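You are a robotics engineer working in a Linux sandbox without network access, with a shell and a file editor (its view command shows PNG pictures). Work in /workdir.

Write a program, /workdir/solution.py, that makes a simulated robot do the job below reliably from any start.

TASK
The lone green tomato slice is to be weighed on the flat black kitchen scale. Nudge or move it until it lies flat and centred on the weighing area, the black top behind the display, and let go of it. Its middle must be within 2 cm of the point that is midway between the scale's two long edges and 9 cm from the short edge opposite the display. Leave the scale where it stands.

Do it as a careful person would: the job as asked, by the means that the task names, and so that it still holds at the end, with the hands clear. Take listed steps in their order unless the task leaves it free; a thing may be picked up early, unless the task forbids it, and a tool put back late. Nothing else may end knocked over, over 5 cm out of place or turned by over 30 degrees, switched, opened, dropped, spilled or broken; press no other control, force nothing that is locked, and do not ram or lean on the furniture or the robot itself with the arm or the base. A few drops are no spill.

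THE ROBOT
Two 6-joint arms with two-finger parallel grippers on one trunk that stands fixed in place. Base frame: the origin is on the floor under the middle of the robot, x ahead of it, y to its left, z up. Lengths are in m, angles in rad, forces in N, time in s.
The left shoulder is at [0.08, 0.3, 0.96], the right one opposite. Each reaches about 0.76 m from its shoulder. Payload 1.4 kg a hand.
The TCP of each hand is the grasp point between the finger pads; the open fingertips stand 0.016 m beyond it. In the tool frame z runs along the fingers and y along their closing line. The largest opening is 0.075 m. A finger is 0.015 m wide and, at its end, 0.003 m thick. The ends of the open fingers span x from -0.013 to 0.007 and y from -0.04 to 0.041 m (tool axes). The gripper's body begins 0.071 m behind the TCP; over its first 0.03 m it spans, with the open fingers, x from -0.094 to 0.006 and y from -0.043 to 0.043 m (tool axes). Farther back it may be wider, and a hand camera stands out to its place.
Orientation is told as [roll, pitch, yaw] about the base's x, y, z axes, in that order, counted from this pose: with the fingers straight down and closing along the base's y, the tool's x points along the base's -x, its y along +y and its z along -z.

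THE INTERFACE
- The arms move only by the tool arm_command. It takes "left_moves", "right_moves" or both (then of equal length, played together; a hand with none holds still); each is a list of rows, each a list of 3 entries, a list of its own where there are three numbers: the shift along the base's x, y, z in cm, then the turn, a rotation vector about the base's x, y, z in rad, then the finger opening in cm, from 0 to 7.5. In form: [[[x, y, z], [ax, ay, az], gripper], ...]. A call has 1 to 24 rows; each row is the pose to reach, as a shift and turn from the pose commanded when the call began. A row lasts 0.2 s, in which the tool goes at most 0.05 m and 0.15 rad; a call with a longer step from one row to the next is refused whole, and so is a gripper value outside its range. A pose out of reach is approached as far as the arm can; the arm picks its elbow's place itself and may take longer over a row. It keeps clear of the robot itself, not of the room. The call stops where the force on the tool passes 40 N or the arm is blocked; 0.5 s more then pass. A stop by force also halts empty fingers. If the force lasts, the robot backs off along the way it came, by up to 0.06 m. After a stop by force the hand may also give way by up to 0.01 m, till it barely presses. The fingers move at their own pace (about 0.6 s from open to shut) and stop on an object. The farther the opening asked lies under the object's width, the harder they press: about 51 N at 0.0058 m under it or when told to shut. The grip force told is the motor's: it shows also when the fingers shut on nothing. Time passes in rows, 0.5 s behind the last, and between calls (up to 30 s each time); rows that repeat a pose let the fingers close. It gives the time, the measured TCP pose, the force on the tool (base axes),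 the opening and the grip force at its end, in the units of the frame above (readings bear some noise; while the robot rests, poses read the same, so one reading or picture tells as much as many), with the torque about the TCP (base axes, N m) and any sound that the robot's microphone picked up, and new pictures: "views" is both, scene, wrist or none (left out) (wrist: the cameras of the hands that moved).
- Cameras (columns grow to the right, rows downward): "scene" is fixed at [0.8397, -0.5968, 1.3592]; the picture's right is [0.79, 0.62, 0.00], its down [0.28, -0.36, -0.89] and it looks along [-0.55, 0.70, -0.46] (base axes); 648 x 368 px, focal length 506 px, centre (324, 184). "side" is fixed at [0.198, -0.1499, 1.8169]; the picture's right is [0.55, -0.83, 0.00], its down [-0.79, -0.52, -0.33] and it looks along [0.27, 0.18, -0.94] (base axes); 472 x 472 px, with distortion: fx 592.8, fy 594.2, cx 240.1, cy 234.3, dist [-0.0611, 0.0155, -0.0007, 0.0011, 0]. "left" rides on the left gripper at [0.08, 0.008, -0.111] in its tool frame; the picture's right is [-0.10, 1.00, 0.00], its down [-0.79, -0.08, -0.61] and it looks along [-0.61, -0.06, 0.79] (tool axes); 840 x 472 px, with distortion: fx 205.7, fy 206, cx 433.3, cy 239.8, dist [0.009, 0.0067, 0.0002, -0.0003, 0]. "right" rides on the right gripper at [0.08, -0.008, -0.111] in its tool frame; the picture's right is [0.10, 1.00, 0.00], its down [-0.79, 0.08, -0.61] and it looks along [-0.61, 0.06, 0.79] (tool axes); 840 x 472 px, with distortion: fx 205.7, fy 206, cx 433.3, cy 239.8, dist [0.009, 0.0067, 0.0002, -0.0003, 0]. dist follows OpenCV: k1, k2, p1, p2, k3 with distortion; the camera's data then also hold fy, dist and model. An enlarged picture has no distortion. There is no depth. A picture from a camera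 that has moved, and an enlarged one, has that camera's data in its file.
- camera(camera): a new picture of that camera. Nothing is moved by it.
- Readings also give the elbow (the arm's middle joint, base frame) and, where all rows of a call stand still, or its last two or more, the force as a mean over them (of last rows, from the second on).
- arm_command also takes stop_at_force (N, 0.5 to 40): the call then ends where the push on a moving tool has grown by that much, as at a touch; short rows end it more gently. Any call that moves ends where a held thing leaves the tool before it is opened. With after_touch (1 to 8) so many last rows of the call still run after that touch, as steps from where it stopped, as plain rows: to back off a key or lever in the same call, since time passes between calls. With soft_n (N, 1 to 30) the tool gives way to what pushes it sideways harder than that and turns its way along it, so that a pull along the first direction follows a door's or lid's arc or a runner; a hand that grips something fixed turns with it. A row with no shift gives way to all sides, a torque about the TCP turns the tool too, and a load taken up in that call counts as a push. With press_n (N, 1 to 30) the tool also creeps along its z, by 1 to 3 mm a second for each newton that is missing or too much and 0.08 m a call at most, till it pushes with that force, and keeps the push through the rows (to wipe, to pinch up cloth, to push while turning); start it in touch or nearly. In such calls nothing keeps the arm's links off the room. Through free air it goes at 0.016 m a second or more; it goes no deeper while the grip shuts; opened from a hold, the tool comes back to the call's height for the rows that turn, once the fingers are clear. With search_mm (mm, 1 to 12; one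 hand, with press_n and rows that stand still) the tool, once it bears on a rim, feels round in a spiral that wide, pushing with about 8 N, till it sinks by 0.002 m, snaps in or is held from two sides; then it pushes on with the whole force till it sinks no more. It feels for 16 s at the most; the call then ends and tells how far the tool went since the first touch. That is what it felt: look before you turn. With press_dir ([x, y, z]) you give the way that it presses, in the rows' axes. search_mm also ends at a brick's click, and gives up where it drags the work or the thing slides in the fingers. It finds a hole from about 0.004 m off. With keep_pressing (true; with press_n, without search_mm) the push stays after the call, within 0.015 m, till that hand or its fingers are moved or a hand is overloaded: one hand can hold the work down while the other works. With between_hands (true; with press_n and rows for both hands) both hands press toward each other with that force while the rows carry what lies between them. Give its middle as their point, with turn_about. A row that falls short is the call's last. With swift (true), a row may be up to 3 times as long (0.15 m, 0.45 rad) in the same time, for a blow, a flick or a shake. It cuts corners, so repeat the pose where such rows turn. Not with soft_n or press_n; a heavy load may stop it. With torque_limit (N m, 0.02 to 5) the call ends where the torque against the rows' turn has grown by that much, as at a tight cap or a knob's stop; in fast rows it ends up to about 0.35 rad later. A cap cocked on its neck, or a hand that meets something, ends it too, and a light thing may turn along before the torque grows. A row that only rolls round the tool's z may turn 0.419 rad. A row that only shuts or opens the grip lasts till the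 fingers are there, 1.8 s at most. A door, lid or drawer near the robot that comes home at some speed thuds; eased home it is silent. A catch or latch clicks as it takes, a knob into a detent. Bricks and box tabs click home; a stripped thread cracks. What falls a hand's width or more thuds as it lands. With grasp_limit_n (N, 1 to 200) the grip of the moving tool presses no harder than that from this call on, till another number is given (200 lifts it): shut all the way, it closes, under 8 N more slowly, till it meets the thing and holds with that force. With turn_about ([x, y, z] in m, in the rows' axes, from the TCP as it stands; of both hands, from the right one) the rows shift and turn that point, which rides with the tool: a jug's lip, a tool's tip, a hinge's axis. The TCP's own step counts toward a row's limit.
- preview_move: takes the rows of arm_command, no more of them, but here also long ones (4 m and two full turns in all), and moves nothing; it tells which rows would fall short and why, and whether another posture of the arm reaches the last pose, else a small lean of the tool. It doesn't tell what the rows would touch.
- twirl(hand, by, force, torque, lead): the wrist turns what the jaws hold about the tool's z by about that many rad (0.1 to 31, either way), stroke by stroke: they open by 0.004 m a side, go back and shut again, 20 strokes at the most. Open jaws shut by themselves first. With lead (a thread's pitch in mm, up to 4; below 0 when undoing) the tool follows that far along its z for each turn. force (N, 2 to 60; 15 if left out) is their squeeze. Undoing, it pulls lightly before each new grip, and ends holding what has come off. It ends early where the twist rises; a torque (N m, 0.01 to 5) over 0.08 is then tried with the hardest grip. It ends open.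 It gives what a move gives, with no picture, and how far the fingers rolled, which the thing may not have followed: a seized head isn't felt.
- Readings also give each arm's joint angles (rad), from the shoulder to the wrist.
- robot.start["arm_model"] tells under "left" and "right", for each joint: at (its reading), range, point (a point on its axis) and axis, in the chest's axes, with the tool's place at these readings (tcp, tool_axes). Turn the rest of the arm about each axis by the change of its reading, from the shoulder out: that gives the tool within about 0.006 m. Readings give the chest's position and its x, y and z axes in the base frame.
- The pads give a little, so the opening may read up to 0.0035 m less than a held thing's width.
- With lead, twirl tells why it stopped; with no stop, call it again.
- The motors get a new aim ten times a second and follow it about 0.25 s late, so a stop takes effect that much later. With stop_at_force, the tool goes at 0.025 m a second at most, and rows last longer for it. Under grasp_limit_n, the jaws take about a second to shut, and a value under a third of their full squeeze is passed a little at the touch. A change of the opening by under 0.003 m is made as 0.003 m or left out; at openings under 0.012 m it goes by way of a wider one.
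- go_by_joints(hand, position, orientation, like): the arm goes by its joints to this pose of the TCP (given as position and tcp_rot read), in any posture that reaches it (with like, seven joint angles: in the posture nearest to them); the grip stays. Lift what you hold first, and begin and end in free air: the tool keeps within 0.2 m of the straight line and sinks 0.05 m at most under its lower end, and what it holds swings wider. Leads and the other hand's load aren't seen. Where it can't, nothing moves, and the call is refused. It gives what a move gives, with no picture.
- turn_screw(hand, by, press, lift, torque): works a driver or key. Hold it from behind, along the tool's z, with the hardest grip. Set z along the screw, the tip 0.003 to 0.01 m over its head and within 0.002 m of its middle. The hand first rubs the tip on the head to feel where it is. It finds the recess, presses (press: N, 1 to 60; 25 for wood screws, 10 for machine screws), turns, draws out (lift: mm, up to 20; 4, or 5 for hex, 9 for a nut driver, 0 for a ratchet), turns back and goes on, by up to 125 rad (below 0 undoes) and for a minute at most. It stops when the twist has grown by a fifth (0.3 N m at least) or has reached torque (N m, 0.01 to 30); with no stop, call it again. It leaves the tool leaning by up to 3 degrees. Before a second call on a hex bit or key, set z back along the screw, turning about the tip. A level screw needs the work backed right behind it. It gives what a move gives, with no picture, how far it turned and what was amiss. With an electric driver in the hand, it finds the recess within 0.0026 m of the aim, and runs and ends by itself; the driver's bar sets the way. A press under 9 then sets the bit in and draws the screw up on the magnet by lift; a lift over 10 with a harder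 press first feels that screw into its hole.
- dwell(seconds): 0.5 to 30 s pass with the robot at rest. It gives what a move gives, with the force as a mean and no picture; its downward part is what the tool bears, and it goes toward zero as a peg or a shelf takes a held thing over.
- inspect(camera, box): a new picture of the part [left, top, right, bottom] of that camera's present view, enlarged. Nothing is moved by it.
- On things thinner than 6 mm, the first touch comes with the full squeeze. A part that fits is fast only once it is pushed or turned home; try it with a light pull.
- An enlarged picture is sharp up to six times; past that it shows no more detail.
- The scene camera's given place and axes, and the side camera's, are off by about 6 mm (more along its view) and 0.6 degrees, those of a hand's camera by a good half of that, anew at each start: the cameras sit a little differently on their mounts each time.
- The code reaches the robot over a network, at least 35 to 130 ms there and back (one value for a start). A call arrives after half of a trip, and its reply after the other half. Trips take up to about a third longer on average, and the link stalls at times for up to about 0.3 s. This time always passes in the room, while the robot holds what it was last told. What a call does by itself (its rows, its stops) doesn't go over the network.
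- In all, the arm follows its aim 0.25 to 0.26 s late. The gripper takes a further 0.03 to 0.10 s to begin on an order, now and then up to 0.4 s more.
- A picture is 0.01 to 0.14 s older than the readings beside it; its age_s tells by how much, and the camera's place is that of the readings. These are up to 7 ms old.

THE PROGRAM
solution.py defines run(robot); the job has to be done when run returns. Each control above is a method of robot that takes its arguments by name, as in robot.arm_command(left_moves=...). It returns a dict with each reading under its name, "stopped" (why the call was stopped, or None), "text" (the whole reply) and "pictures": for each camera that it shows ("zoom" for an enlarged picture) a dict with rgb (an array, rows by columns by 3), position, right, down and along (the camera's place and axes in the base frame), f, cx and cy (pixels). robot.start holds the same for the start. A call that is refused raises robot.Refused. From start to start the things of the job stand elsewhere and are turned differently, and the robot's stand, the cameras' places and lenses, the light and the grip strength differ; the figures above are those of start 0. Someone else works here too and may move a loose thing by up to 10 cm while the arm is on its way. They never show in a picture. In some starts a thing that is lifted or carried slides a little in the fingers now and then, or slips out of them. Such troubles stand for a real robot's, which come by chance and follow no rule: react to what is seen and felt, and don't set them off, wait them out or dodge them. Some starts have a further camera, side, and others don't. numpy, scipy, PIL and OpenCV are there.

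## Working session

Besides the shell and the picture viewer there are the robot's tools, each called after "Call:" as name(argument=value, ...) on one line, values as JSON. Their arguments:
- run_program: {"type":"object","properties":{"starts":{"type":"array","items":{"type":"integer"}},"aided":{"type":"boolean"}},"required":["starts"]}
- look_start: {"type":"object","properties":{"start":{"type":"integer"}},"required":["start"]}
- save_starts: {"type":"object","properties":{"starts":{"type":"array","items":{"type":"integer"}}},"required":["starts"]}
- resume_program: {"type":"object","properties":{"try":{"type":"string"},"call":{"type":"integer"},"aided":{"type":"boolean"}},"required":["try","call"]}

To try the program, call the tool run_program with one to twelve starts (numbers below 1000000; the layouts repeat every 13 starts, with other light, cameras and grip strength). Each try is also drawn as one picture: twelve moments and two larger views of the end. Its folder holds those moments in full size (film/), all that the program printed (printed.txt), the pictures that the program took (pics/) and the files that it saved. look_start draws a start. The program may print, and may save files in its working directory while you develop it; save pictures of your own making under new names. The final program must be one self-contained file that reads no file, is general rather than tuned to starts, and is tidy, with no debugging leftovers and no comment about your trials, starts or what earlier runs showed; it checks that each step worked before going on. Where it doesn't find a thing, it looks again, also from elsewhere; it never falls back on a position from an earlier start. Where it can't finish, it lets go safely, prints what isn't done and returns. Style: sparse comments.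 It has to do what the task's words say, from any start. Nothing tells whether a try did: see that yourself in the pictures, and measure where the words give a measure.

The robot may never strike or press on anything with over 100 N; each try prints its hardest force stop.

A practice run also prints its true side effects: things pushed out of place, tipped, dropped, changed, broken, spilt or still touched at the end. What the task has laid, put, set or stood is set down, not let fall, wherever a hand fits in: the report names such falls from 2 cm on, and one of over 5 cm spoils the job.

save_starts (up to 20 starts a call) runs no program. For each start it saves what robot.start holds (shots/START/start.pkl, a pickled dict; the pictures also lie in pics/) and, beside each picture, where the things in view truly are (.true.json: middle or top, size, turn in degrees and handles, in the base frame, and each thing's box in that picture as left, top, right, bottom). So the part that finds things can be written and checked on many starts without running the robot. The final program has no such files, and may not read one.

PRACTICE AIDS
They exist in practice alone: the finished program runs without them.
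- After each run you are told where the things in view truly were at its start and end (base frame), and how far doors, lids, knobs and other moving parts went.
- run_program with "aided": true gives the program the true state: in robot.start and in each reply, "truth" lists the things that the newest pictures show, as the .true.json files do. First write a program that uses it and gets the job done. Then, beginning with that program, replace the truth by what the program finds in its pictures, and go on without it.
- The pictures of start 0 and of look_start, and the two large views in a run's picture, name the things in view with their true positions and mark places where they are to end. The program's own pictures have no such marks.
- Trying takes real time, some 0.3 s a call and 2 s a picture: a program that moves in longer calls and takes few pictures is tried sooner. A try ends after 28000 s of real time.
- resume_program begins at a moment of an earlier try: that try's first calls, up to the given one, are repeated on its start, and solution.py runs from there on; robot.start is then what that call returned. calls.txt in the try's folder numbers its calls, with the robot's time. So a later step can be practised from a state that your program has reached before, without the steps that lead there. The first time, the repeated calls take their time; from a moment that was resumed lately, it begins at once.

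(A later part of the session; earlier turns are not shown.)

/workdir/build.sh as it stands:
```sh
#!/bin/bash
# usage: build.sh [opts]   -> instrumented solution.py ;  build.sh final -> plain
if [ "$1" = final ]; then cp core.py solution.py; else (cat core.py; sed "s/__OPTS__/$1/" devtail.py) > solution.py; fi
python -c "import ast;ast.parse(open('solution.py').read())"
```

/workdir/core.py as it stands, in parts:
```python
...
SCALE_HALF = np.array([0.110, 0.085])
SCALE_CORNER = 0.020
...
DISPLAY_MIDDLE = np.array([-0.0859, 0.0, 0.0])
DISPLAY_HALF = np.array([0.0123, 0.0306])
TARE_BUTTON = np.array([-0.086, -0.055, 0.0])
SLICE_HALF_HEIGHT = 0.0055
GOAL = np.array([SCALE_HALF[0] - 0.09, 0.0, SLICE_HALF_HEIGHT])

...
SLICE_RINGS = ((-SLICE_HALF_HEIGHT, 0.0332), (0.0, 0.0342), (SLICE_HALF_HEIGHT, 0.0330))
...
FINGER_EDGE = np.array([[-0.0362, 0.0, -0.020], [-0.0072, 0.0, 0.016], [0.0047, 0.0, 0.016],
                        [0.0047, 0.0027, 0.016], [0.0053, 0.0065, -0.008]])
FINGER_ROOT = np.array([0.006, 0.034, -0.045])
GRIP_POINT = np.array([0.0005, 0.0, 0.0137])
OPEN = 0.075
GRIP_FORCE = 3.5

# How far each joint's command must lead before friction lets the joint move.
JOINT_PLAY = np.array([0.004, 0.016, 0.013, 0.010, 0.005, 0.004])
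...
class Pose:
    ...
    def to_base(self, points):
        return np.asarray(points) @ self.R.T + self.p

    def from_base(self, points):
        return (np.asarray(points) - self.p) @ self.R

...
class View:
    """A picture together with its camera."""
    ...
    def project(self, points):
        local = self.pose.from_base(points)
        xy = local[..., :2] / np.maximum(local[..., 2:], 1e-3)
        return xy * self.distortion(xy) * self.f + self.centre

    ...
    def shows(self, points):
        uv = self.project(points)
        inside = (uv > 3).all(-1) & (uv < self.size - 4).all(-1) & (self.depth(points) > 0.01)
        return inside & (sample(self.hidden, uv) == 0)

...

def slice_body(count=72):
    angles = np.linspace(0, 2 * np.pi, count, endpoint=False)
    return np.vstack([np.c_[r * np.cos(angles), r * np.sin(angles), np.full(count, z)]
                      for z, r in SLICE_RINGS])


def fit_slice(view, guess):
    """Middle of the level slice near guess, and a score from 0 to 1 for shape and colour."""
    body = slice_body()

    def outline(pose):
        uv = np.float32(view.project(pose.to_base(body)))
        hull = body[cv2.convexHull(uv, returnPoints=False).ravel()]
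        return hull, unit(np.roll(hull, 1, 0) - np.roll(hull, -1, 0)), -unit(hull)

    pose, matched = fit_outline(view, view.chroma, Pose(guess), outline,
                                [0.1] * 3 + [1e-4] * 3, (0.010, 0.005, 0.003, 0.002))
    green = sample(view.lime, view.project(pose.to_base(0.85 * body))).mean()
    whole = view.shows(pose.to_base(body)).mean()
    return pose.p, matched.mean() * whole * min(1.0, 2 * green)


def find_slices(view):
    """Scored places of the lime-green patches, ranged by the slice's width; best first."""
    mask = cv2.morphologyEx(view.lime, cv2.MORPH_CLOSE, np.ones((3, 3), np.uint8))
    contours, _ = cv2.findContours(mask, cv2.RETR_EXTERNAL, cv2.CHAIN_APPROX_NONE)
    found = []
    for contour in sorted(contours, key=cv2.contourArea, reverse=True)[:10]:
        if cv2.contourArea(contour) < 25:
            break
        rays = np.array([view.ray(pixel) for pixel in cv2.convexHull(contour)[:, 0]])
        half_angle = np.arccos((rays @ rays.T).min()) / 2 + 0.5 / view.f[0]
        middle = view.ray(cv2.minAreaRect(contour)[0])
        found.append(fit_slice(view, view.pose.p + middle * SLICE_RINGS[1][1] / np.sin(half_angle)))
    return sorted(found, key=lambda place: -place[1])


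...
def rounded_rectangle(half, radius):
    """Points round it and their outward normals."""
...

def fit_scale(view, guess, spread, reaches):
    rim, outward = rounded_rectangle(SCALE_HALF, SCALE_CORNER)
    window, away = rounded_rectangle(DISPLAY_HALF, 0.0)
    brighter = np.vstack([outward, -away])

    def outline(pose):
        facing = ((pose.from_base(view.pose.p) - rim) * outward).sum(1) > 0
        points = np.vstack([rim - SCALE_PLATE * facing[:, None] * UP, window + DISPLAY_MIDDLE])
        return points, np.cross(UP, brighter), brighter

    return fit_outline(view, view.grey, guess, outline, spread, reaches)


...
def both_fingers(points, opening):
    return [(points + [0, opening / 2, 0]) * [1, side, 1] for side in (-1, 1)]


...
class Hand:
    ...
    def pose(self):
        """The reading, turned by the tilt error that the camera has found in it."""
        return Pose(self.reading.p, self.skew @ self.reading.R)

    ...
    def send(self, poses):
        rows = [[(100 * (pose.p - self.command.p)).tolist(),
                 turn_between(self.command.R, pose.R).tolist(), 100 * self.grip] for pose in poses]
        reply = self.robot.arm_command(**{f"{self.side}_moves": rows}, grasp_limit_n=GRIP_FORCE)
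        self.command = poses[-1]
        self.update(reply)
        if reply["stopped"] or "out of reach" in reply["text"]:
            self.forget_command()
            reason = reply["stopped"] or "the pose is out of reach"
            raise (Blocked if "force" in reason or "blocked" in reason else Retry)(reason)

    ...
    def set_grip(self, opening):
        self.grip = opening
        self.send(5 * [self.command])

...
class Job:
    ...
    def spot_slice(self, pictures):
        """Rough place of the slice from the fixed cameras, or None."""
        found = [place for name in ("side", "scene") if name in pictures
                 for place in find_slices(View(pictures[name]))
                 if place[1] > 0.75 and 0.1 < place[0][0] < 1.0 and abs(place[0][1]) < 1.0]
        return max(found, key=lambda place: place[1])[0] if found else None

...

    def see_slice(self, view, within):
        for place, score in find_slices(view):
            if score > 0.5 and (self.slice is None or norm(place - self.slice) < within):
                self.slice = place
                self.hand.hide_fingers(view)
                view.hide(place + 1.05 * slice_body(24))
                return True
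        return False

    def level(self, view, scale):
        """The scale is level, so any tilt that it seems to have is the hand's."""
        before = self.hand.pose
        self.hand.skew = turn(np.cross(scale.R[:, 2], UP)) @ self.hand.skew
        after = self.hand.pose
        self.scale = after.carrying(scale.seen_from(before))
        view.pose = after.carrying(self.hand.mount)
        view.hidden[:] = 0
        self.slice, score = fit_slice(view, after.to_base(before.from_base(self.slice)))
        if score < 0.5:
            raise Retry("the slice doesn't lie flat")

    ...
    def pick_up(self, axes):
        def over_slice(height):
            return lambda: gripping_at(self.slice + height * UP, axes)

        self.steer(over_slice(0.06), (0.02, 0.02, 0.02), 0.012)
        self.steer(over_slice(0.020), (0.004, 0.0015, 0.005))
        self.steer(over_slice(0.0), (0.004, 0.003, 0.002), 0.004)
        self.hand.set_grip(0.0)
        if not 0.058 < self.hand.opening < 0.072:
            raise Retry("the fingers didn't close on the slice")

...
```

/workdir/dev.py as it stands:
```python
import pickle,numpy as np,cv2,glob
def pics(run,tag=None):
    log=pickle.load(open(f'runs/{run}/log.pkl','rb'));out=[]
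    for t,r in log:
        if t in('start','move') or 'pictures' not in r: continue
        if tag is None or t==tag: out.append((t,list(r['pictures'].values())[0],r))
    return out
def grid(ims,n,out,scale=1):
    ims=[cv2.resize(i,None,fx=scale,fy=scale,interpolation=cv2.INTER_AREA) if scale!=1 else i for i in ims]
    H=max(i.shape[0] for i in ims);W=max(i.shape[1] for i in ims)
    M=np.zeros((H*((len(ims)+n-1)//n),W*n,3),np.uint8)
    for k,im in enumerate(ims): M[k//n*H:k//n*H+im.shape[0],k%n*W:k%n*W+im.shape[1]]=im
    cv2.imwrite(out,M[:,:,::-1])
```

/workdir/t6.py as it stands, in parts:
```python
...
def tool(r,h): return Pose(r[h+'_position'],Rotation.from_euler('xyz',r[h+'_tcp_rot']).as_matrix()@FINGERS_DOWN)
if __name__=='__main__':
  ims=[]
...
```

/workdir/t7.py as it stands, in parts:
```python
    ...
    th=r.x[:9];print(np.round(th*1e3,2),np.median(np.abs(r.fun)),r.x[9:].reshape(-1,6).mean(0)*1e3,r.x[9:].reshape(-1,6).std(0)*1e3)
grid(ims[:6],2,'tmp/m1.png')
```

```bash
cd /workdir && cat runs/010_start0/printed.txt | cut -c1-230 | head -48; cat > show.py <<'E'
import sys
from core import *
from dev import *
def draw(e):
    v=View(e['pic'],Pose(*e.get('fit_cam',e['cam'])))
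    im=(255*(v.rgb/255)**0.65).astype(np.uint8).copy()
    def pts(P,col):
        for p in v.project(P)[v.shows(P)]: cv2.circle(im,tuple(np.round(p*16).astype(int)),14,col,-1,cv2.LINE_AA,4)
    if 'fit_scale' in e:
        S=Pose(*e['fit_scale']);pts(S.to_base(rounded_rectangle(SCALE_HALF,SCALE_CORNER)[0]),(255,0,0));pts(S.to_base(rounded_rectangle(DISPLAY_HALF,0)[0]+DISPLAY_MIDDLE),(255,0,0))
        b=e['fit_slice']+slice_body();h=cv2.convexHull(np.float32(v.project(b)),returnPoints=False).ravel();pts(b[h],(0,0,255))
    v.pose=Pose(*e['cam'])
    for f in both_fingers(np.vstack([FINGER_EDGE,FINGER_ROOT]),e['opening']): pts(Pose(*e['hand']).to_base(f),(255,0,255))
    return im
if __name__=='__main__':
    L=pickle.load(open(f'runs/{sys.argv[1]}/log.pkl','rb'))
    ids=[int(a) for a in sys.argv[2:]] or range(len(L))
    ims=[]
    for i in ids:
        im=draw(L[i]);cv2.putText(im,str(i),(5,25),0,.8,(255,255,0),2);ims.append(im)
    grid(ims,2,'tmp/m1.png')
E
python show.py 010_start0 1 2 3 4 5 13 14 15
```

```text
  move [-30.   0.   0.] err [-0.9 -0.3 -0.6] [-0.  -0.  -0.1] dq [  -1.6 -111.5  162.8  -51.3    0.     0.4] lead [ -2.9 -13.4   6.9  -6.4  -0.   -4.9] t 1.9
  move [ 0.  0. 90.] err [-0.8  0.3  1.9] [0.  0.2 0. ] dq [   0.8  -56.2 -295.   354.2    0.     0.8] lead [ -3.7 -14.4  -6.1  -0.1  -0.   -5.4] t 4.3
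  move [ 32.4 205.4 114. ] err [ 3.3  0.5 -2.4] [ 0.   0.1 -0.2] dq [ 540.8 -147.6 -196.9 -264.4   -9.8    4.7] lead [ 8.1  5.3 -6.  -1.9  6.8 -5.3] t 8.8
 look1 grip-slice [-190.7   -7.6  140.7] roll -0.7 pitch 33.3 dskew [-1.5  0.9] slice in scale [30.6 31.4  5.2] TRUE [29.7 29.7  5. ] tilt 0
  move [160.1 101.4 -81.6] err [-0.5  2.3  2.2] [ 0.3 -0.1  0.1] dq [   9.1  729.6 -727.4 -123.4  -13.2    9.7] lead [ 3.4  4.3  9.8 -3.3 -3.6  0. ] t 14.1
 look2 grip-slice [ 2.2  3.2 58.4] roll 0.4 pitch 40.0 dskew [0.1 0.3] slice in scale [30.  31.1  5.2] TRUE [29.7 29.7  5. ] tilt 0
  move [ -0.5  -3.4 -38.4] err [-0.3 -0.5 -4. ] [-0.2  0.6 -0. ] dq [  -4.3  -81.9  315.4 -222.3    1.1   -5.4] lead [ -1.9 -22.6  13.   -9.9   9.4  -6. ] t 17.1
 look3 grip-slice [-0.7  2.3 14.4] roll -0.0 pitch 39.1 dskew [-0.3  0.1] slice in scale [31.5 31.4  5.2] TRUE [29.7 29.7  5. ] tilt 0
  move [ 1.7 -1.7  5.5] err [-1.3  0.5 -2.4] [-0.1  0.2  0.1] dq [ -2.9 -14.5  18.4 -14.9  -3.6  -3. ] lead [ -4.3 -17.7   1.1  -2.7  -4.   -5.8] t 18.9
 look4 grip-slice [-0.7  0.8 17.4] roll 0.0 pitch 39.7 dskew [0.  0.1] slice in scale [31.5 31.4  5.1] TRUE [29.7 29.7  5. ] tilt 0
  move [  0.9  -0.3 -17.4] err [ 0.8 -0.7  1.5] [-0.1 -0.2 -0.1] dq [ -1.8 -12.4  88.8 -84.4   3.8  -1.3] lead [ -2.7 -16.3   6.1  -4.3   5.3  -2.4] t 21.3
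 look5 grip-slice [ 0.1 -0.9  1.2] roll -0.3 pitch 40.3 dskew [-0.  -0.1] slice in scale [31.5 31.6  5.2] TRUE [29.7 29.7  5. ] tilt 0
 grip 0.0 0.0554 9.2
Looking again: the fingers didn't close on the slice.
 grip 0.075 0.0745 0.0
  move [ 0.  0. 50.] err [ 1.3 -1.1  2.4] [ 0.1 -0.6 -0.2] dq [  -1.6   49.1 -292.7  234.5    3.9   -1.1] lead [-1.1 13.4 -8.8 10.4  1.4 -1.4] t 29.1
  move [-159.7  -91.4   90.9] err [-0.6 -0.2  0.7] [ 0.  -0.2  0.1] dq [   1.1 -657.9  547.4  224.5  -10.2    7.4] lead [ -0.8 -12.3   1.5   9.3  -4.8   3.6] t 32.8
 look6 grip-slice [-180.2    1.7  154.8] roll -0.1 pitch 35.5 dskew [ 0.1 -0.3] slice in scale [26.2 29.9  5. ] TRUE [24.7 29.   5. ] tilt 0
  move [154.7  90.8 -95.5] err [-1.4 -0.8 -0.3] [ 0.1  0.1 -0.2] dq [  -1.4  665.4 -563.2 -179.5    0.5    9.3] lead [ -2.7  21.5 -26.1  16.1   3.6  -1.1] t 37.8
 look7 grip-slice [-0.3  1.5 56.3] roll 0.4 pitch 39.8 dskew [0.2 0.2] slice in scale [25.6 29.6  5.1] TRUE [24.7 29.   5. ] tilt 0
  move [  0.7  -0.8 -36.3] err [ 0.4 -0.7 -2.2] [-0.2  0.4 -0.1] dq [  -1.5  -46.1  234.9 -183.6    4.4   -6.3] lead [ -1.5 -23.3  14.4 -14.8   7.3  -6.7] t 40.8
 look8 grip-slice [-0.4 -0.8 16. ] roll -0.1 pitch 39.3 dskew [-0.2  0.1] slice in scale [26.8 30.   5.1] TRUE [24.7 29.   5. ] tilt 0
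  move [ -0.1   0.7 -16.1] err [0.3 0.8 1.3] [-0.1 -0.3  0.3] dq [  2.  -20.2 101.8 -97.5  -1.7  -5.3] lead [ -0.6 -19.5  13.1 -10.7  -6.1  -1.2] t 43.2
 look9 grip-slice [ 1.  -0.8  0.8] roll -0.4 pitch 40.2 dskew [-0.1 -0.1] slice in scale [26.8 30.2  5.2] TRUE [24.7 29.   5. ] tilt 0
 grip 0.0 0.0572 12.8
Looking again: the fingers didn't close on the slice.
 grip 0.075 0.0749 0.0
  move [ 0.  0. 50.] err [ 0.2  0.7 -0.9] [ 0.2 -0.1  0.1] dq [   0.    36.9 -258.4  217.4   -3.     0. ] lead [ -0.6  21.7 -31.9  26.3  -2.5  -1.1] t 50.7
  move [-156.6  -93.6   99.5] err [-5.  -3.  -4.3] [-0.7  1.  -0. ] dq [  -2.5 -648.6  502.2  267.5    1.8    3.6] lead [ -2.6 -11.1  -6.9  10.5  -1.4   1. ] t 54.4
 look10 grip-slice [-189.9    1.   149.7] roll -0.0 pitch 34.1 dskew [ 0.2 -0.3] slice in scale [25.8 29.5  5.2] TRUE [25.5 28.3  5. ] tilt 0
  move [162.7  95.7 -90.5] err [-0.5  0.4  1.2] [-0.  -0.1  0. ] dq [   1.9  698.1 -624.5 -176.8    2.5    3.4] lead [  2.3  20.2 -22.2  11.    6.5   0.9] t 59.5
 look11 grip-slice [ 1.1 -0.1 58.1] roll 0.2 pitch 39.9 dskew [0.2 0.2] slice in scale [25.6 29.2  5.1] TRUE [25.5 28.3  5. ] tilt 0
  move [ -1.1  -0.3 -38.1] err [ 1.3  1.9 -0.6] [ 0.1 -0.2  0. ] dq [   3.7  -59.9  265.9 -210.8    5.5    0.5] lead [  2.7 -21.4   8.9  -7.5   5.7  -1.9] t 62.5
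 look12 grip-slice [ 1.9 -0.7 17.6] roll -0.2 pitch 39.9 dskew [-0.3  0.2] slice in scale [26.7 29.5  5.2] TRUE [25.5 28.3  5. ] tilt 0
  move [ -1.9  -0.5 -17.6] err [0.3 1.  1.4] [ 0.1 -0.3  0.1] dq [  1.5 -21.  104.3 -90.3  -1.9   1.1] lead [  2.4 -17.    5.9  -5.2  -4.9   2.3] t 64.9
 look13 grip-slice [0.8 0.5 0.9] roll -0.2 pitch 40.5 dskew [-0.  -0.3] slice in scale [26.9 29.6  5.2] TRUE [25.5 28.3  5. ] tilt 0
 grip 0.0 0.0594 3.2
 look14 grip-slice [-6.4 -0.2  2.9] roll -0.3 pitch 40.5 dskew [-0.1 -0.1] slice in scale [34.1 28.7  3. ] TRUE [25.5 28.3  6. ] tilt 0
  move [ 0.  -0.  14.5] err [ 0.1  0.5 -1.6] [0.1 0.2 0.1] dq [ -0.4   8.  -66.   59.8  -3.6   0.4] lead [  2.8  16.5 -23.1  13.3  -1.3   1.3] t 69.5
 look15 grip-slice [-6.8 -0.3  3.3] roll 0.0 pitch 40.5 dskew [0.1 0. ] slice in scale [35.1 28.5 17.4] TRUE [26.2 29.  20. ] tilt 0
  move [  9.5 -30.   -0.7] err [-2.  -0.3 -2.3] [0.  0.3 0.2] dq [-53.4 -30.9  57.7 -12.9  -4.    1.3] lead [ -2.4 -12.3  -9.8  -1.1   2.2   2.2] t 71.9
 look16 grip-slice [-8.   0.2  3.6] roll 0.2 pitch 39.7 dskew [0.  0.1] slice in scale [20.1  4.2 13.1] TRUE [ 9.9  5.7 16. ] tilt 1
  move [ 2.8 -3.   3.4] err [-0.3  0.9  3.6] [-0.  -0.2  0.1] dq [ -4.   -1.  -21.7  13.9   2.7  -6. ] lead [ -4.7  -0.7 -13.9   4.9   3.9  -2.1] t 73.8
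 look17 grip-slice [-7.8  0.1  3.6] roll -0.1 pitch 40.2 dskew [0.1 0. ] slice in scale [20.6  1.3 20.7] TRUE [10.6  2.1 24. ] tilt 0
  move [  0.6  -1.2 -16.2] err [-0.8  0.  -1.2] [-0.1  0.3  0. ] dq [ -2.5   1.8  61.5 -54.3  -2.7   0.4] lead [-4.2 -6.3  2.6 -7.7 -4.3 -1.8] t 76.2
 look18 grip-slice [-8.3  0.2  3.7] roll 0.1 pitch 39.5 dskew [-0.1  0.2] slice in scale [19.4  0.   3.1] TRUE [9.9 1.4 6. ] tilt 1
 grip 0.075 0.0749 0.1
  move [ 0.  0. 50.] err [1.8 0.5 0. ] [ 0.3 -0.2  0.1] dq [  -1.9   43.  -271.7  223.6   -4.6   -0.7] lead [ -2.1  13.5 -12.6  12.4   0.4  -1. ] t 81.0
```

View /workdir/tmp/m1.png

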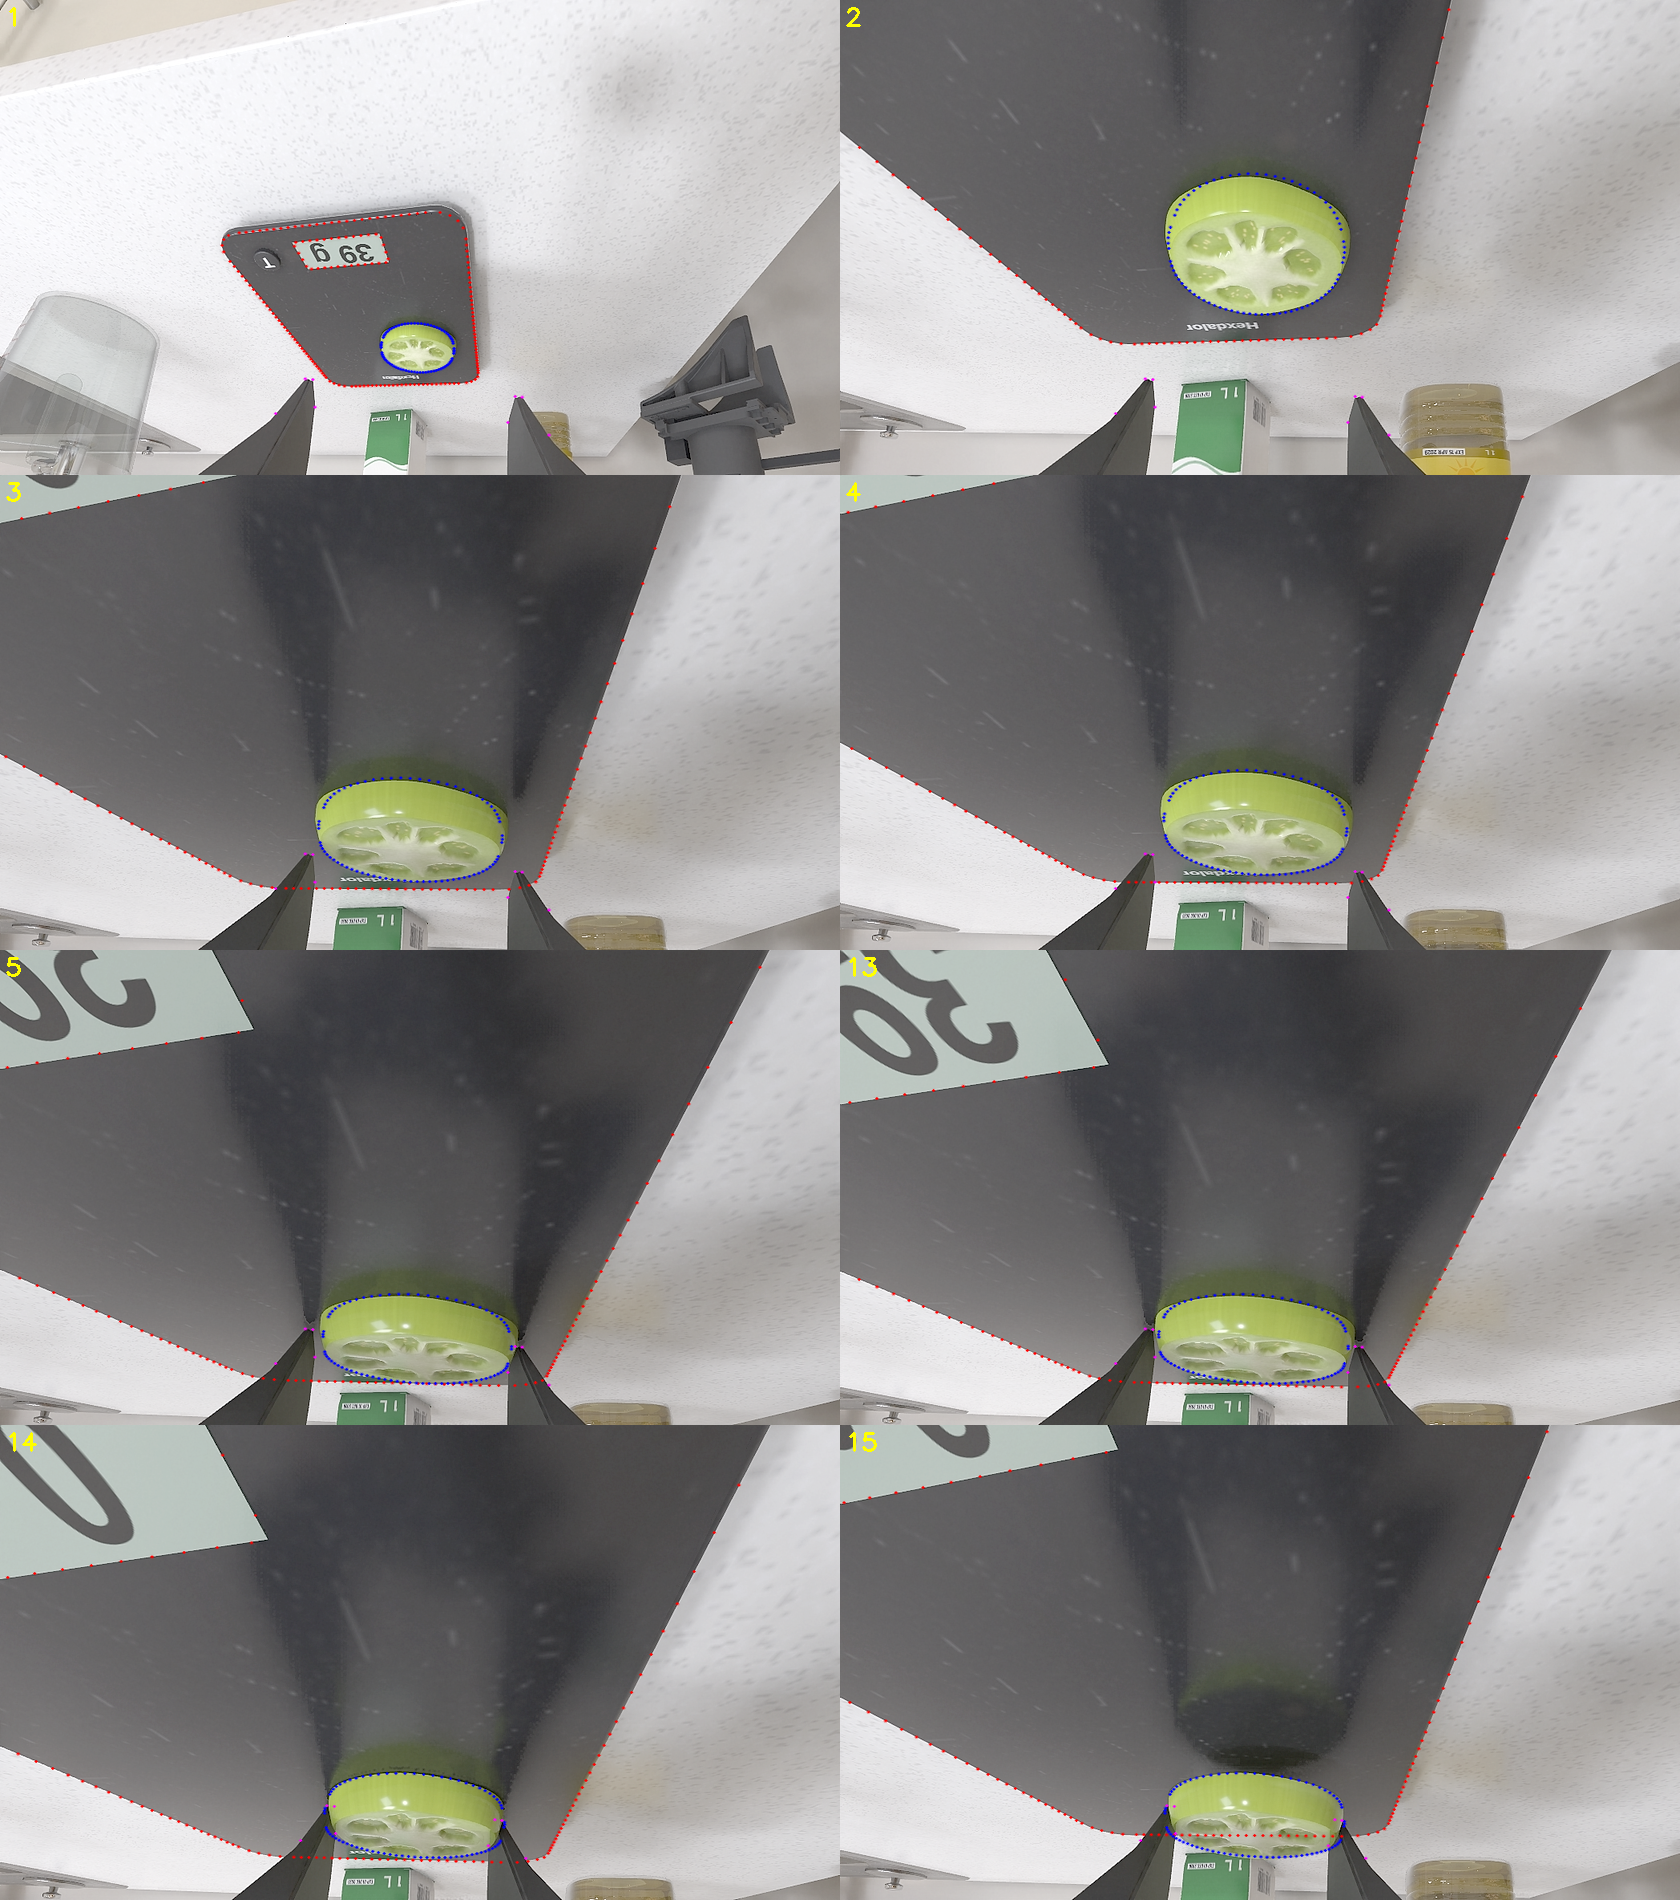

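```bash
cd /workdir && head -24 runs/010_start0/calls.txt; cat > solution.py <<'E'
import numpy as np,pickle
def run(robot):
    Z=[0,0,0];log=[]
    def g(o,n=2,**k):
        r=robot.arm_command(right_moves=[[Z,Z,o]]*n,**k)
        print(o,k,'t',r['t'],'open',r['right_opening'],'F',r['right_gripper_force'],r['stopped'],r['text'][:0])
        return r
    def d(n=2):
        for _ in range(n):
            r=robot.dwell(seconds=0.5);print('   dwell t',r['t'],r['right_opening'],r['right_gripper_force'])
    def pic(): log.append(robot.inspect(camera='right',box=[345,160,520,259])['pictures']['zoom'])
    pic()
    for o in (7.15,6.8,6.45,6.1):
        g(o,grasp_limit_n=3.5);d(1);pic()
    g(7.5);pic()
    g(6.3,grasp_limit_n=3.5);d(3);pic()
    g(7.5)
    g(0,1,grasp_limit_n=2);d(4);pic()
    g(7.5)
    r=g(6.3,1,grasp_limit_n=2);d(3)
    print(r['text'])
    pickle.dump(log,open('log.pkl','wb'))
E
```

```text
1 1.9 s arm_command
2 4.3 s arm_command
3 8.8 s arm_command
4 8.9 s inspect
5 9.0 s inspect
6 14.1 s arm_command
7 14.2 s inspect
8 17.1 s arm_command
9 17.2 s inspect
10 18.9 s arm_command
11 19.0 s inspect
12 21.3 s arm_command
13 21.4 s inspect
14 24.5 s arm_command
15 26.3 s arm_command
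16 29.1 s arm_command
17 32.8 s arm_command
18 32.9 s inspect
19 37.8 s arm_command
20 37.9 s inspect
21 40.8 s arm_command
22 40.9 s inspect
23 43.2 s arm_command
24 43.3 s inspect
```

Call:
resume_program(try="010_start0", call=12)

```text
start 0: the program ran to its end; ended at 52 s after 32 calls; force stops 0; side effects: slice is still touched; picture: runs/011_start0/film.png
truly, at the start (base frame, m): green tomato slice middle [0.566, -0.001, 0.933], turned 173.0 degrees; kitchen scale pan top [0.579, -0.03, 0.928], turned -45.0 degrees; kitchen scale tare button middle [0.544, -0.143, 0.929], slid to -0.0 (shut 0.0, open 0.002); sunflower oil bottle middle [0.636, 0.255, 1.046], turned -45.0 degrees; kitchen scale middle [0.566, -0.043, 0.919], turned -45.0 degrees; lid middle [0.636, 0.255, 1.177], turned -45.0 degrees; measuring jug middle [0.779, -0.256, 0.982], turned -15.0 degrees; cupboard door middle [0.489, -0.165, 0.515], turned to 0.0 degrees (shut 0.0, open 94.0); buttermilk carton middle [0.771, 0.106, 1.026], turned -35.0 degrees
truly, at the end (base frame, m): green tomato slice middle [0.568, -0.003, 0.933], turned 176.0 degrees; kitchen scale pan top [0.579, -0.03, 0.928], turned -45.0 degrees; kitchen scale middle [0.566, -0.043, 0.919], turned -45.0 degrees; kitchen scale tare button middle [0.544, -0.143, 0.929], slid to -0.0 (shut 0.0, open 0.002); buttermilk carton middle [0.771, 0.106, 1.026], turned -35.0 degrees; sunflower oil bottle middle [0.636, 0.255, 1.046], turned -45.0 degrees; lid middle [0.771, 0.106, 1.141], turned -35.0 degrees; measuring jug middle [0.779, -0.256, 0.982], turned -15.0 degrees; lid middle [0.636, 0.255, 1.177], turned -45.0 degrees
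truly, parts that move: kitchen scale tare button slides from 0 (shut) to 2 (open) mm: -0 at the start, -0 to -0 on the way, -0 at the end; cupboard door turns from 0 (shut) to 94 (open) degrees: 0 at the start, 0 to 0 on the way, 0 at the end
7.15 {'grasp_limit_n': 3.5} t 22.5 open 0.0709 F 0.3 None 
   dwell t 23.6 0.0709 0.2
6.8 {'grasp_limit_n': 3.5} t 25.3 open 0.067 F 0.4 None 
   dwell t 26.4 0.067 0.5
6.45 {'grasp_limit_n': 3.5} t 27.8 open 0.0637 F 1.7 None 
   dwell t 28.9 0.0637 1.3
6.1 {'grasp_limit_n': 3.5} t 30.7 open 0.0612 F 1.7 None 
   dwell t 31.9 0.0612 2.3
7.5 {} t 33.3 open 0.0749 F 0.1 None 
6.3 {'grasp_limit_n': 3.5} t 35.0 open 0.0626 F 2.8 None 
   dwell t 36.1 0.0626 2.2
   dwell t 37.3 0.0626 1.4
   dwell t 38.4 0.0626 1.3
7.5 {} t 39.8 open 0.0745 F 0.1 None 
0 {'grasp_limit_n': 2} t 41.2 open 0.0648 F 1.2 None 
   dwell t 42.3 0.0598 2.8
   dwell t 43.4 0.0598 2.4
   dwell t 44.6 0.0598 2.7
   dwell t 45.7 0.0598 2.6
7.5 {} t 47.0 open 0.0749 F 0.0 None 
6.3 {'grasp_limit_n': 2} t 48.9 open 0.0634 F 0.6 stopped in row 1 (right hand): the held thing left the tool; the commanded pose is now the measured one 
   dwell t 50.1 0.0634 0.1
   dwell t 51.2 0.0634 0.8
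   dwell t 52.3 0.0634 1.1
t: 48.9
left_position: [0.3972, 0.3022, 0.8858]
left_tcp_rot: [0.0, 0.0, 0.0]
left_wrist_force: [-0.8, -0.3, 0.0]
left_mean force: [0.01, -0.06, -0.04]
left_moment: [-0.02, 0.02, 0.0]
left_opening: 0.0749
left_gripper_force: 0.0
left_joint angles: [-0.005, 0.466, 0.0, 1.625, 1.049, 1.571, -0.005]
left_elbow: [0.199, 0.3007, 1.196]
right_position: [0.5635, -0.0014, 0.9558]
right_tcp_rot: [0.009, -0.745, 0.534]
right_wrist_force: [3.3, 1.3, 0.4]
right_mean force: [2.17, 1.57, 0.14]
right_moment: [-0.04, -0.04, 0.01]
right_opening: 0.0634
right_gripper_force: 0.6
right_joint angles: [0.532, 0.764, 0.0, 1.0, 0.632, 1.562, -0.002]
right_elbow: [0.235, -0.197, 1.15]
right joints allow a turn about the tool's z of: [2.094, -2.094]
chest position: [0.0002, 0.0, 0.9598]
chest axes: [[1.0, 0.0, 0.0], [0.0, 1.0, 0.0], [0.0, 0.0, 1.0]]
stopped in row 1 (right hand): the held thing left the tool; the commanded pose is now the measured one
```

```bash
cd /workdir && python -c "
from dev import *
L=pickle.load(open('runs/011_start0/log.pkl','rb'))
grid([(255*(p['rgb']/255.)**.6).astype(np.uint8) for p in L],2,'tmp/m1.png')"
```

```text
(no output)
```

View /workdir/tmp/m1.png

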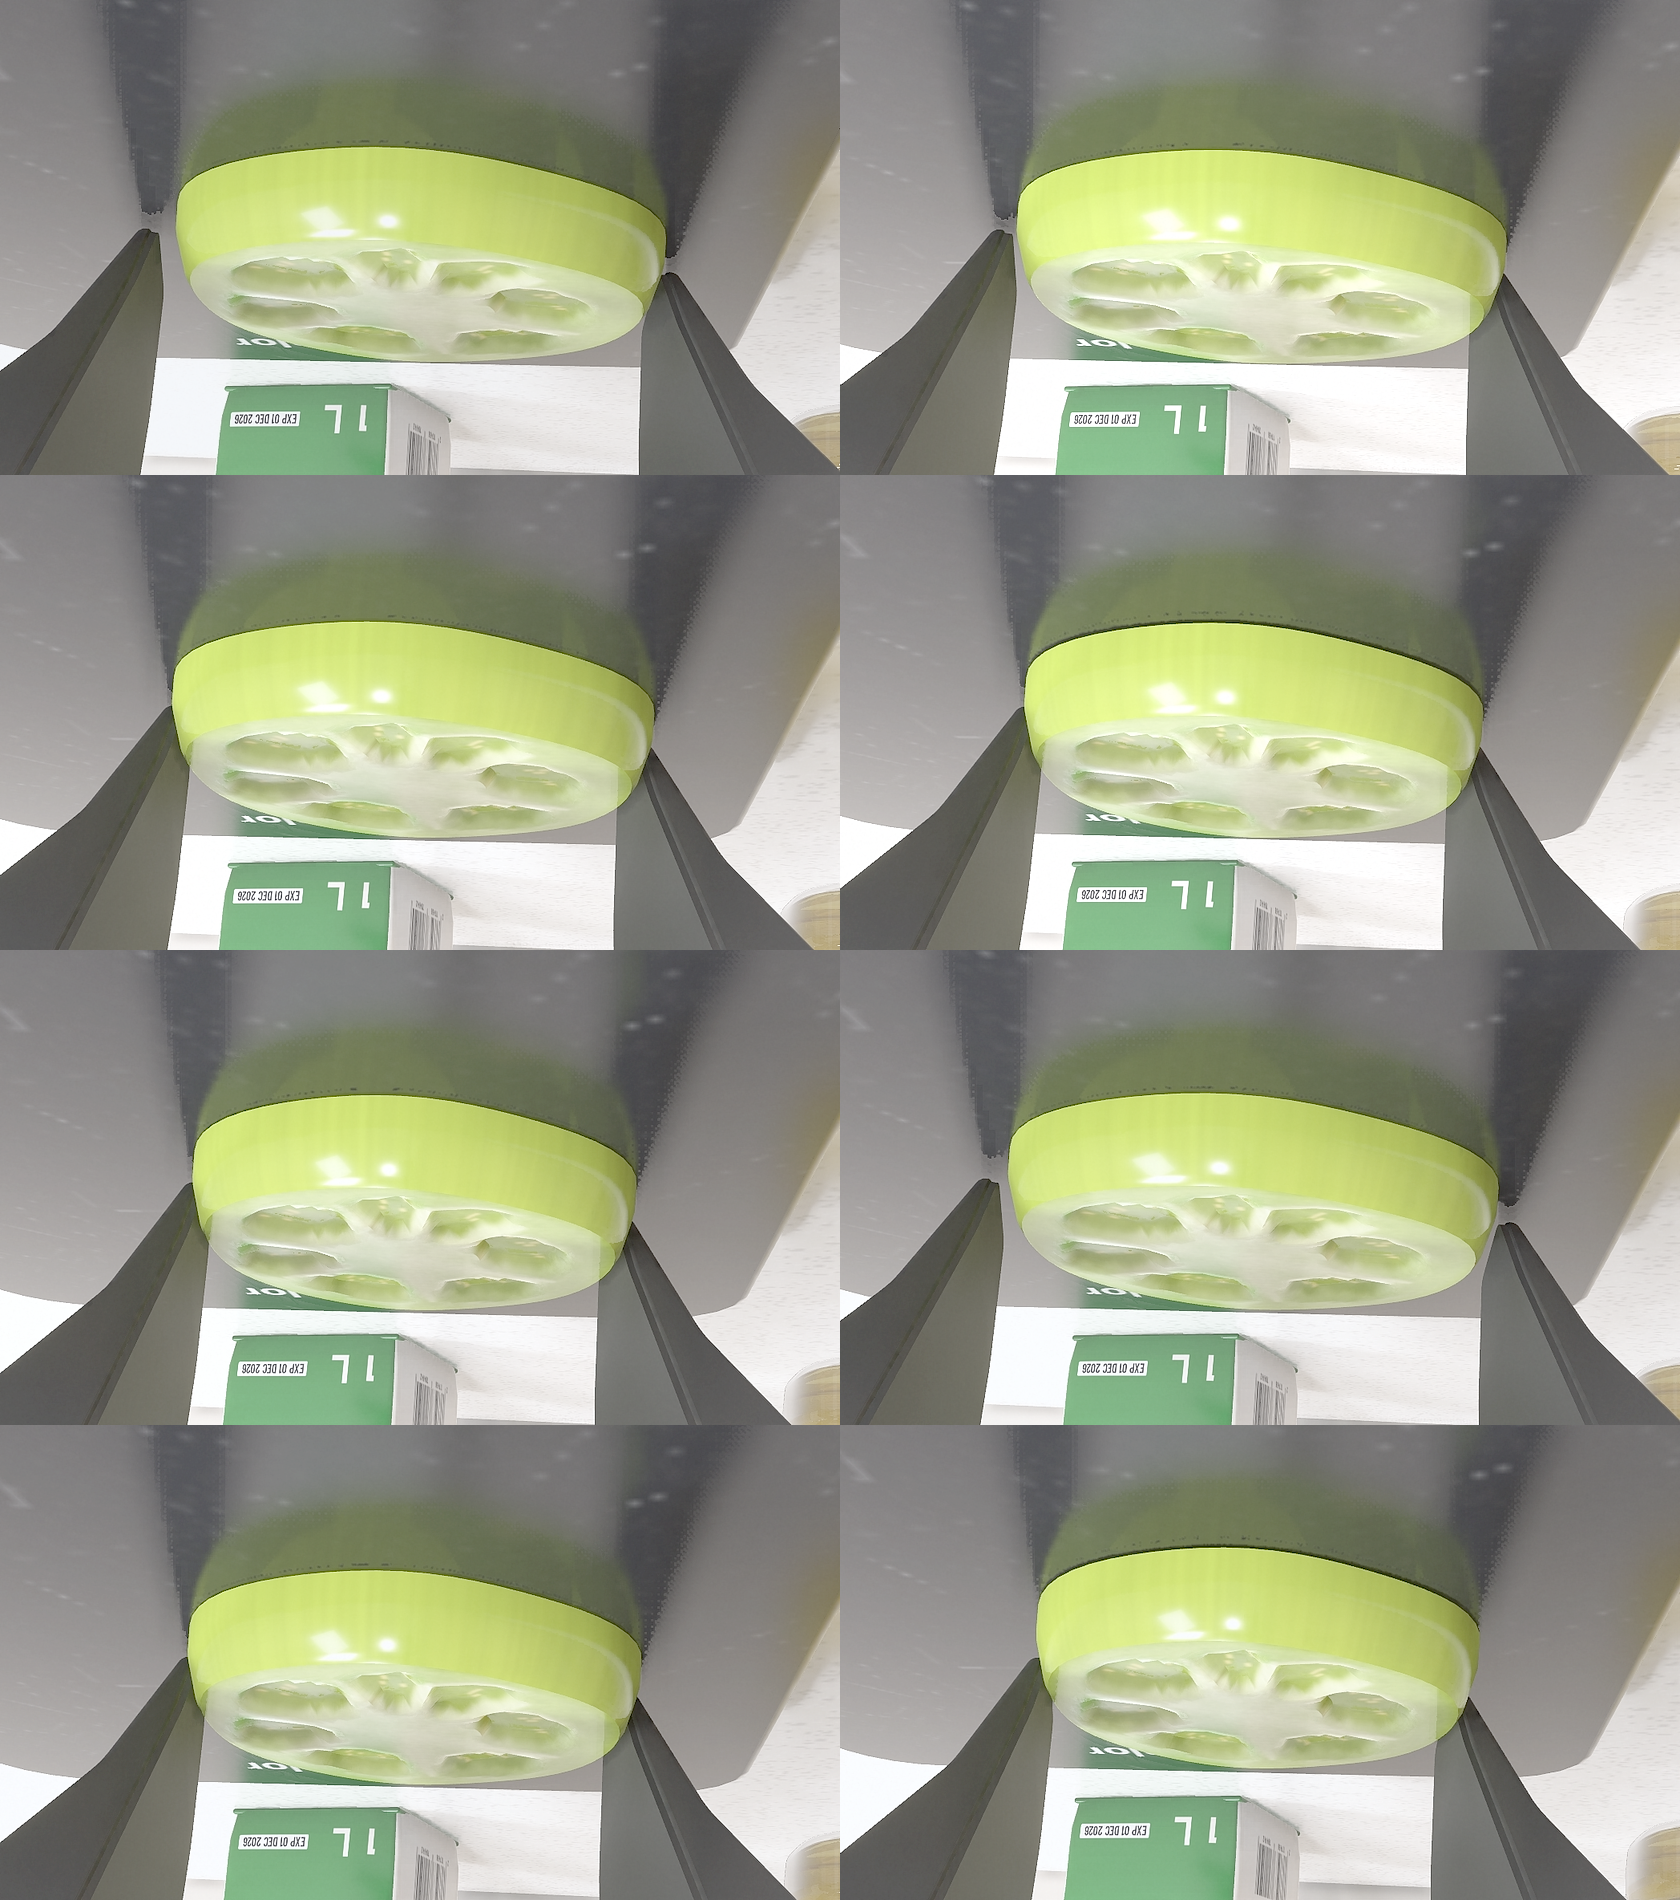

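```bash
cd /workdir && python - <<'E'
s=open('core.py').read()
def rep(a,b,n=1):
    global s
    assert s.count(a)>=1,a
    s=s.replace(a,b)
rep("""OPEN = 0.075
GRIP_FORCE = 3.5
""","""OPEN = 0.075
HOLDING = 0.061  # squeezes the soft slice with about 2 N
GRIP_FORCE_LIMIT = 5.0
""")
rep("grasp_limit_n=GRIP_FORCE)","\n                                       grasp_limit_n=GRIP_FORCE_LIMIT)")
rep("rows}, \n","rows},\n")
rep('''def fit_slice(view, guess):
    """Middle of the level slice near guess, and a score from 0 to 1 for shape and colour."""
    body = slice_body()
''','''def fit_slice(view, guess, body):
    """Middle of the level slice near guess, and a score from 0 to 1 for shape and colour."""
''')
rep("def find_slices(view):","def find_slices(view, body):")
rep("""        found.append(fit_slice(view, view.pose.p + middle * SLICE_RINGS[1][1] / np.sin(half_angle)))
""","""        distance = SLICE_RADIUS / np.sin(half_angle)
        found.append(fit_slice(view, view.pose.p + distance * middle, body))
""")
rep("SLICE_HALF_HEIGHT = 0.0055\n","SLICE_RADIUS = 0.034\nSLICE_HALF_HEIGHT = 0.0055\n")
rep("find_slices(View(pictures[name]))","find_slices(View(pictures[name]), slice_body())")
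rep("""    def see_slice(self, view, within):
        for place, score in find_slices(view):""","""    def slice_shape(self):
        \"\"\"The slice's body, squashed as far as the fingers are shut on it.\"\"\"
        body, across = slice_body(), self.hand.pose.R[:, 1]
        squash = max(0.0, 1 - self.hand.opening / (2 * SLICE_RADIUS))
        return body - squash * np.outer(body @ across, across)

    def see_slice(self, view, within):
        for place, score in find_slices(view, self.slice_shape()):""")
rep("1.05 * slice_body(24)","1.05 * slice_body()")
rep("""        self.slice, score = fit_slice(view, after.to_base(before.from_base(self.slice)))
""","""        guess = after.to_base(before.from_base(self.slice))
        self.slice, score = fit_slice(view, guess, self.slice_shape())
""")
rep("""def slice_body(count=72):
    angles = np.linspace(0, 2 * np.pi, count, endpoint=False)
    return np.vstack([np.c_[r * np.cos(angles), r * np.sin(angles), np.full(count, z)]""","""def slice_body():
    angles = np.radians(np.arange(0, 360, 5))
    return np.vstack([np.c_[r * np.cos(angles), r * np.sin(angles), np.full(len(angles), z)]""")
rep("""        self.hand.set_grip(0.0)
        if not 0.058 < self.hand.opening < 0.072:""","""        self.hand.set_grip(HOLDING)
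        if self.hand.opening > 2 * SLICE_RADIUS:""")
rep("self.send(5 * [self.command])","self.send(3 * [self.command])")
open('core.py','w').write(s)
E
./build.sh
cat > rep.py <<'E'
import sys,glob,re
for d in sorted(glob.glob(f'runs/{sys.argv[1]}_start*'),key=lambda d:int(d.split('start')[1])):
    L=open(d+'/printed.txt').read().split('\n')
    looks=[l for l in L if l.startswith(' look')]
    print(d,len(looks),'looks',[l.strip()[:110] for l in L if not l.startswith((' look','  move')) and l.strip()])
E
```

```text
(no output)
```

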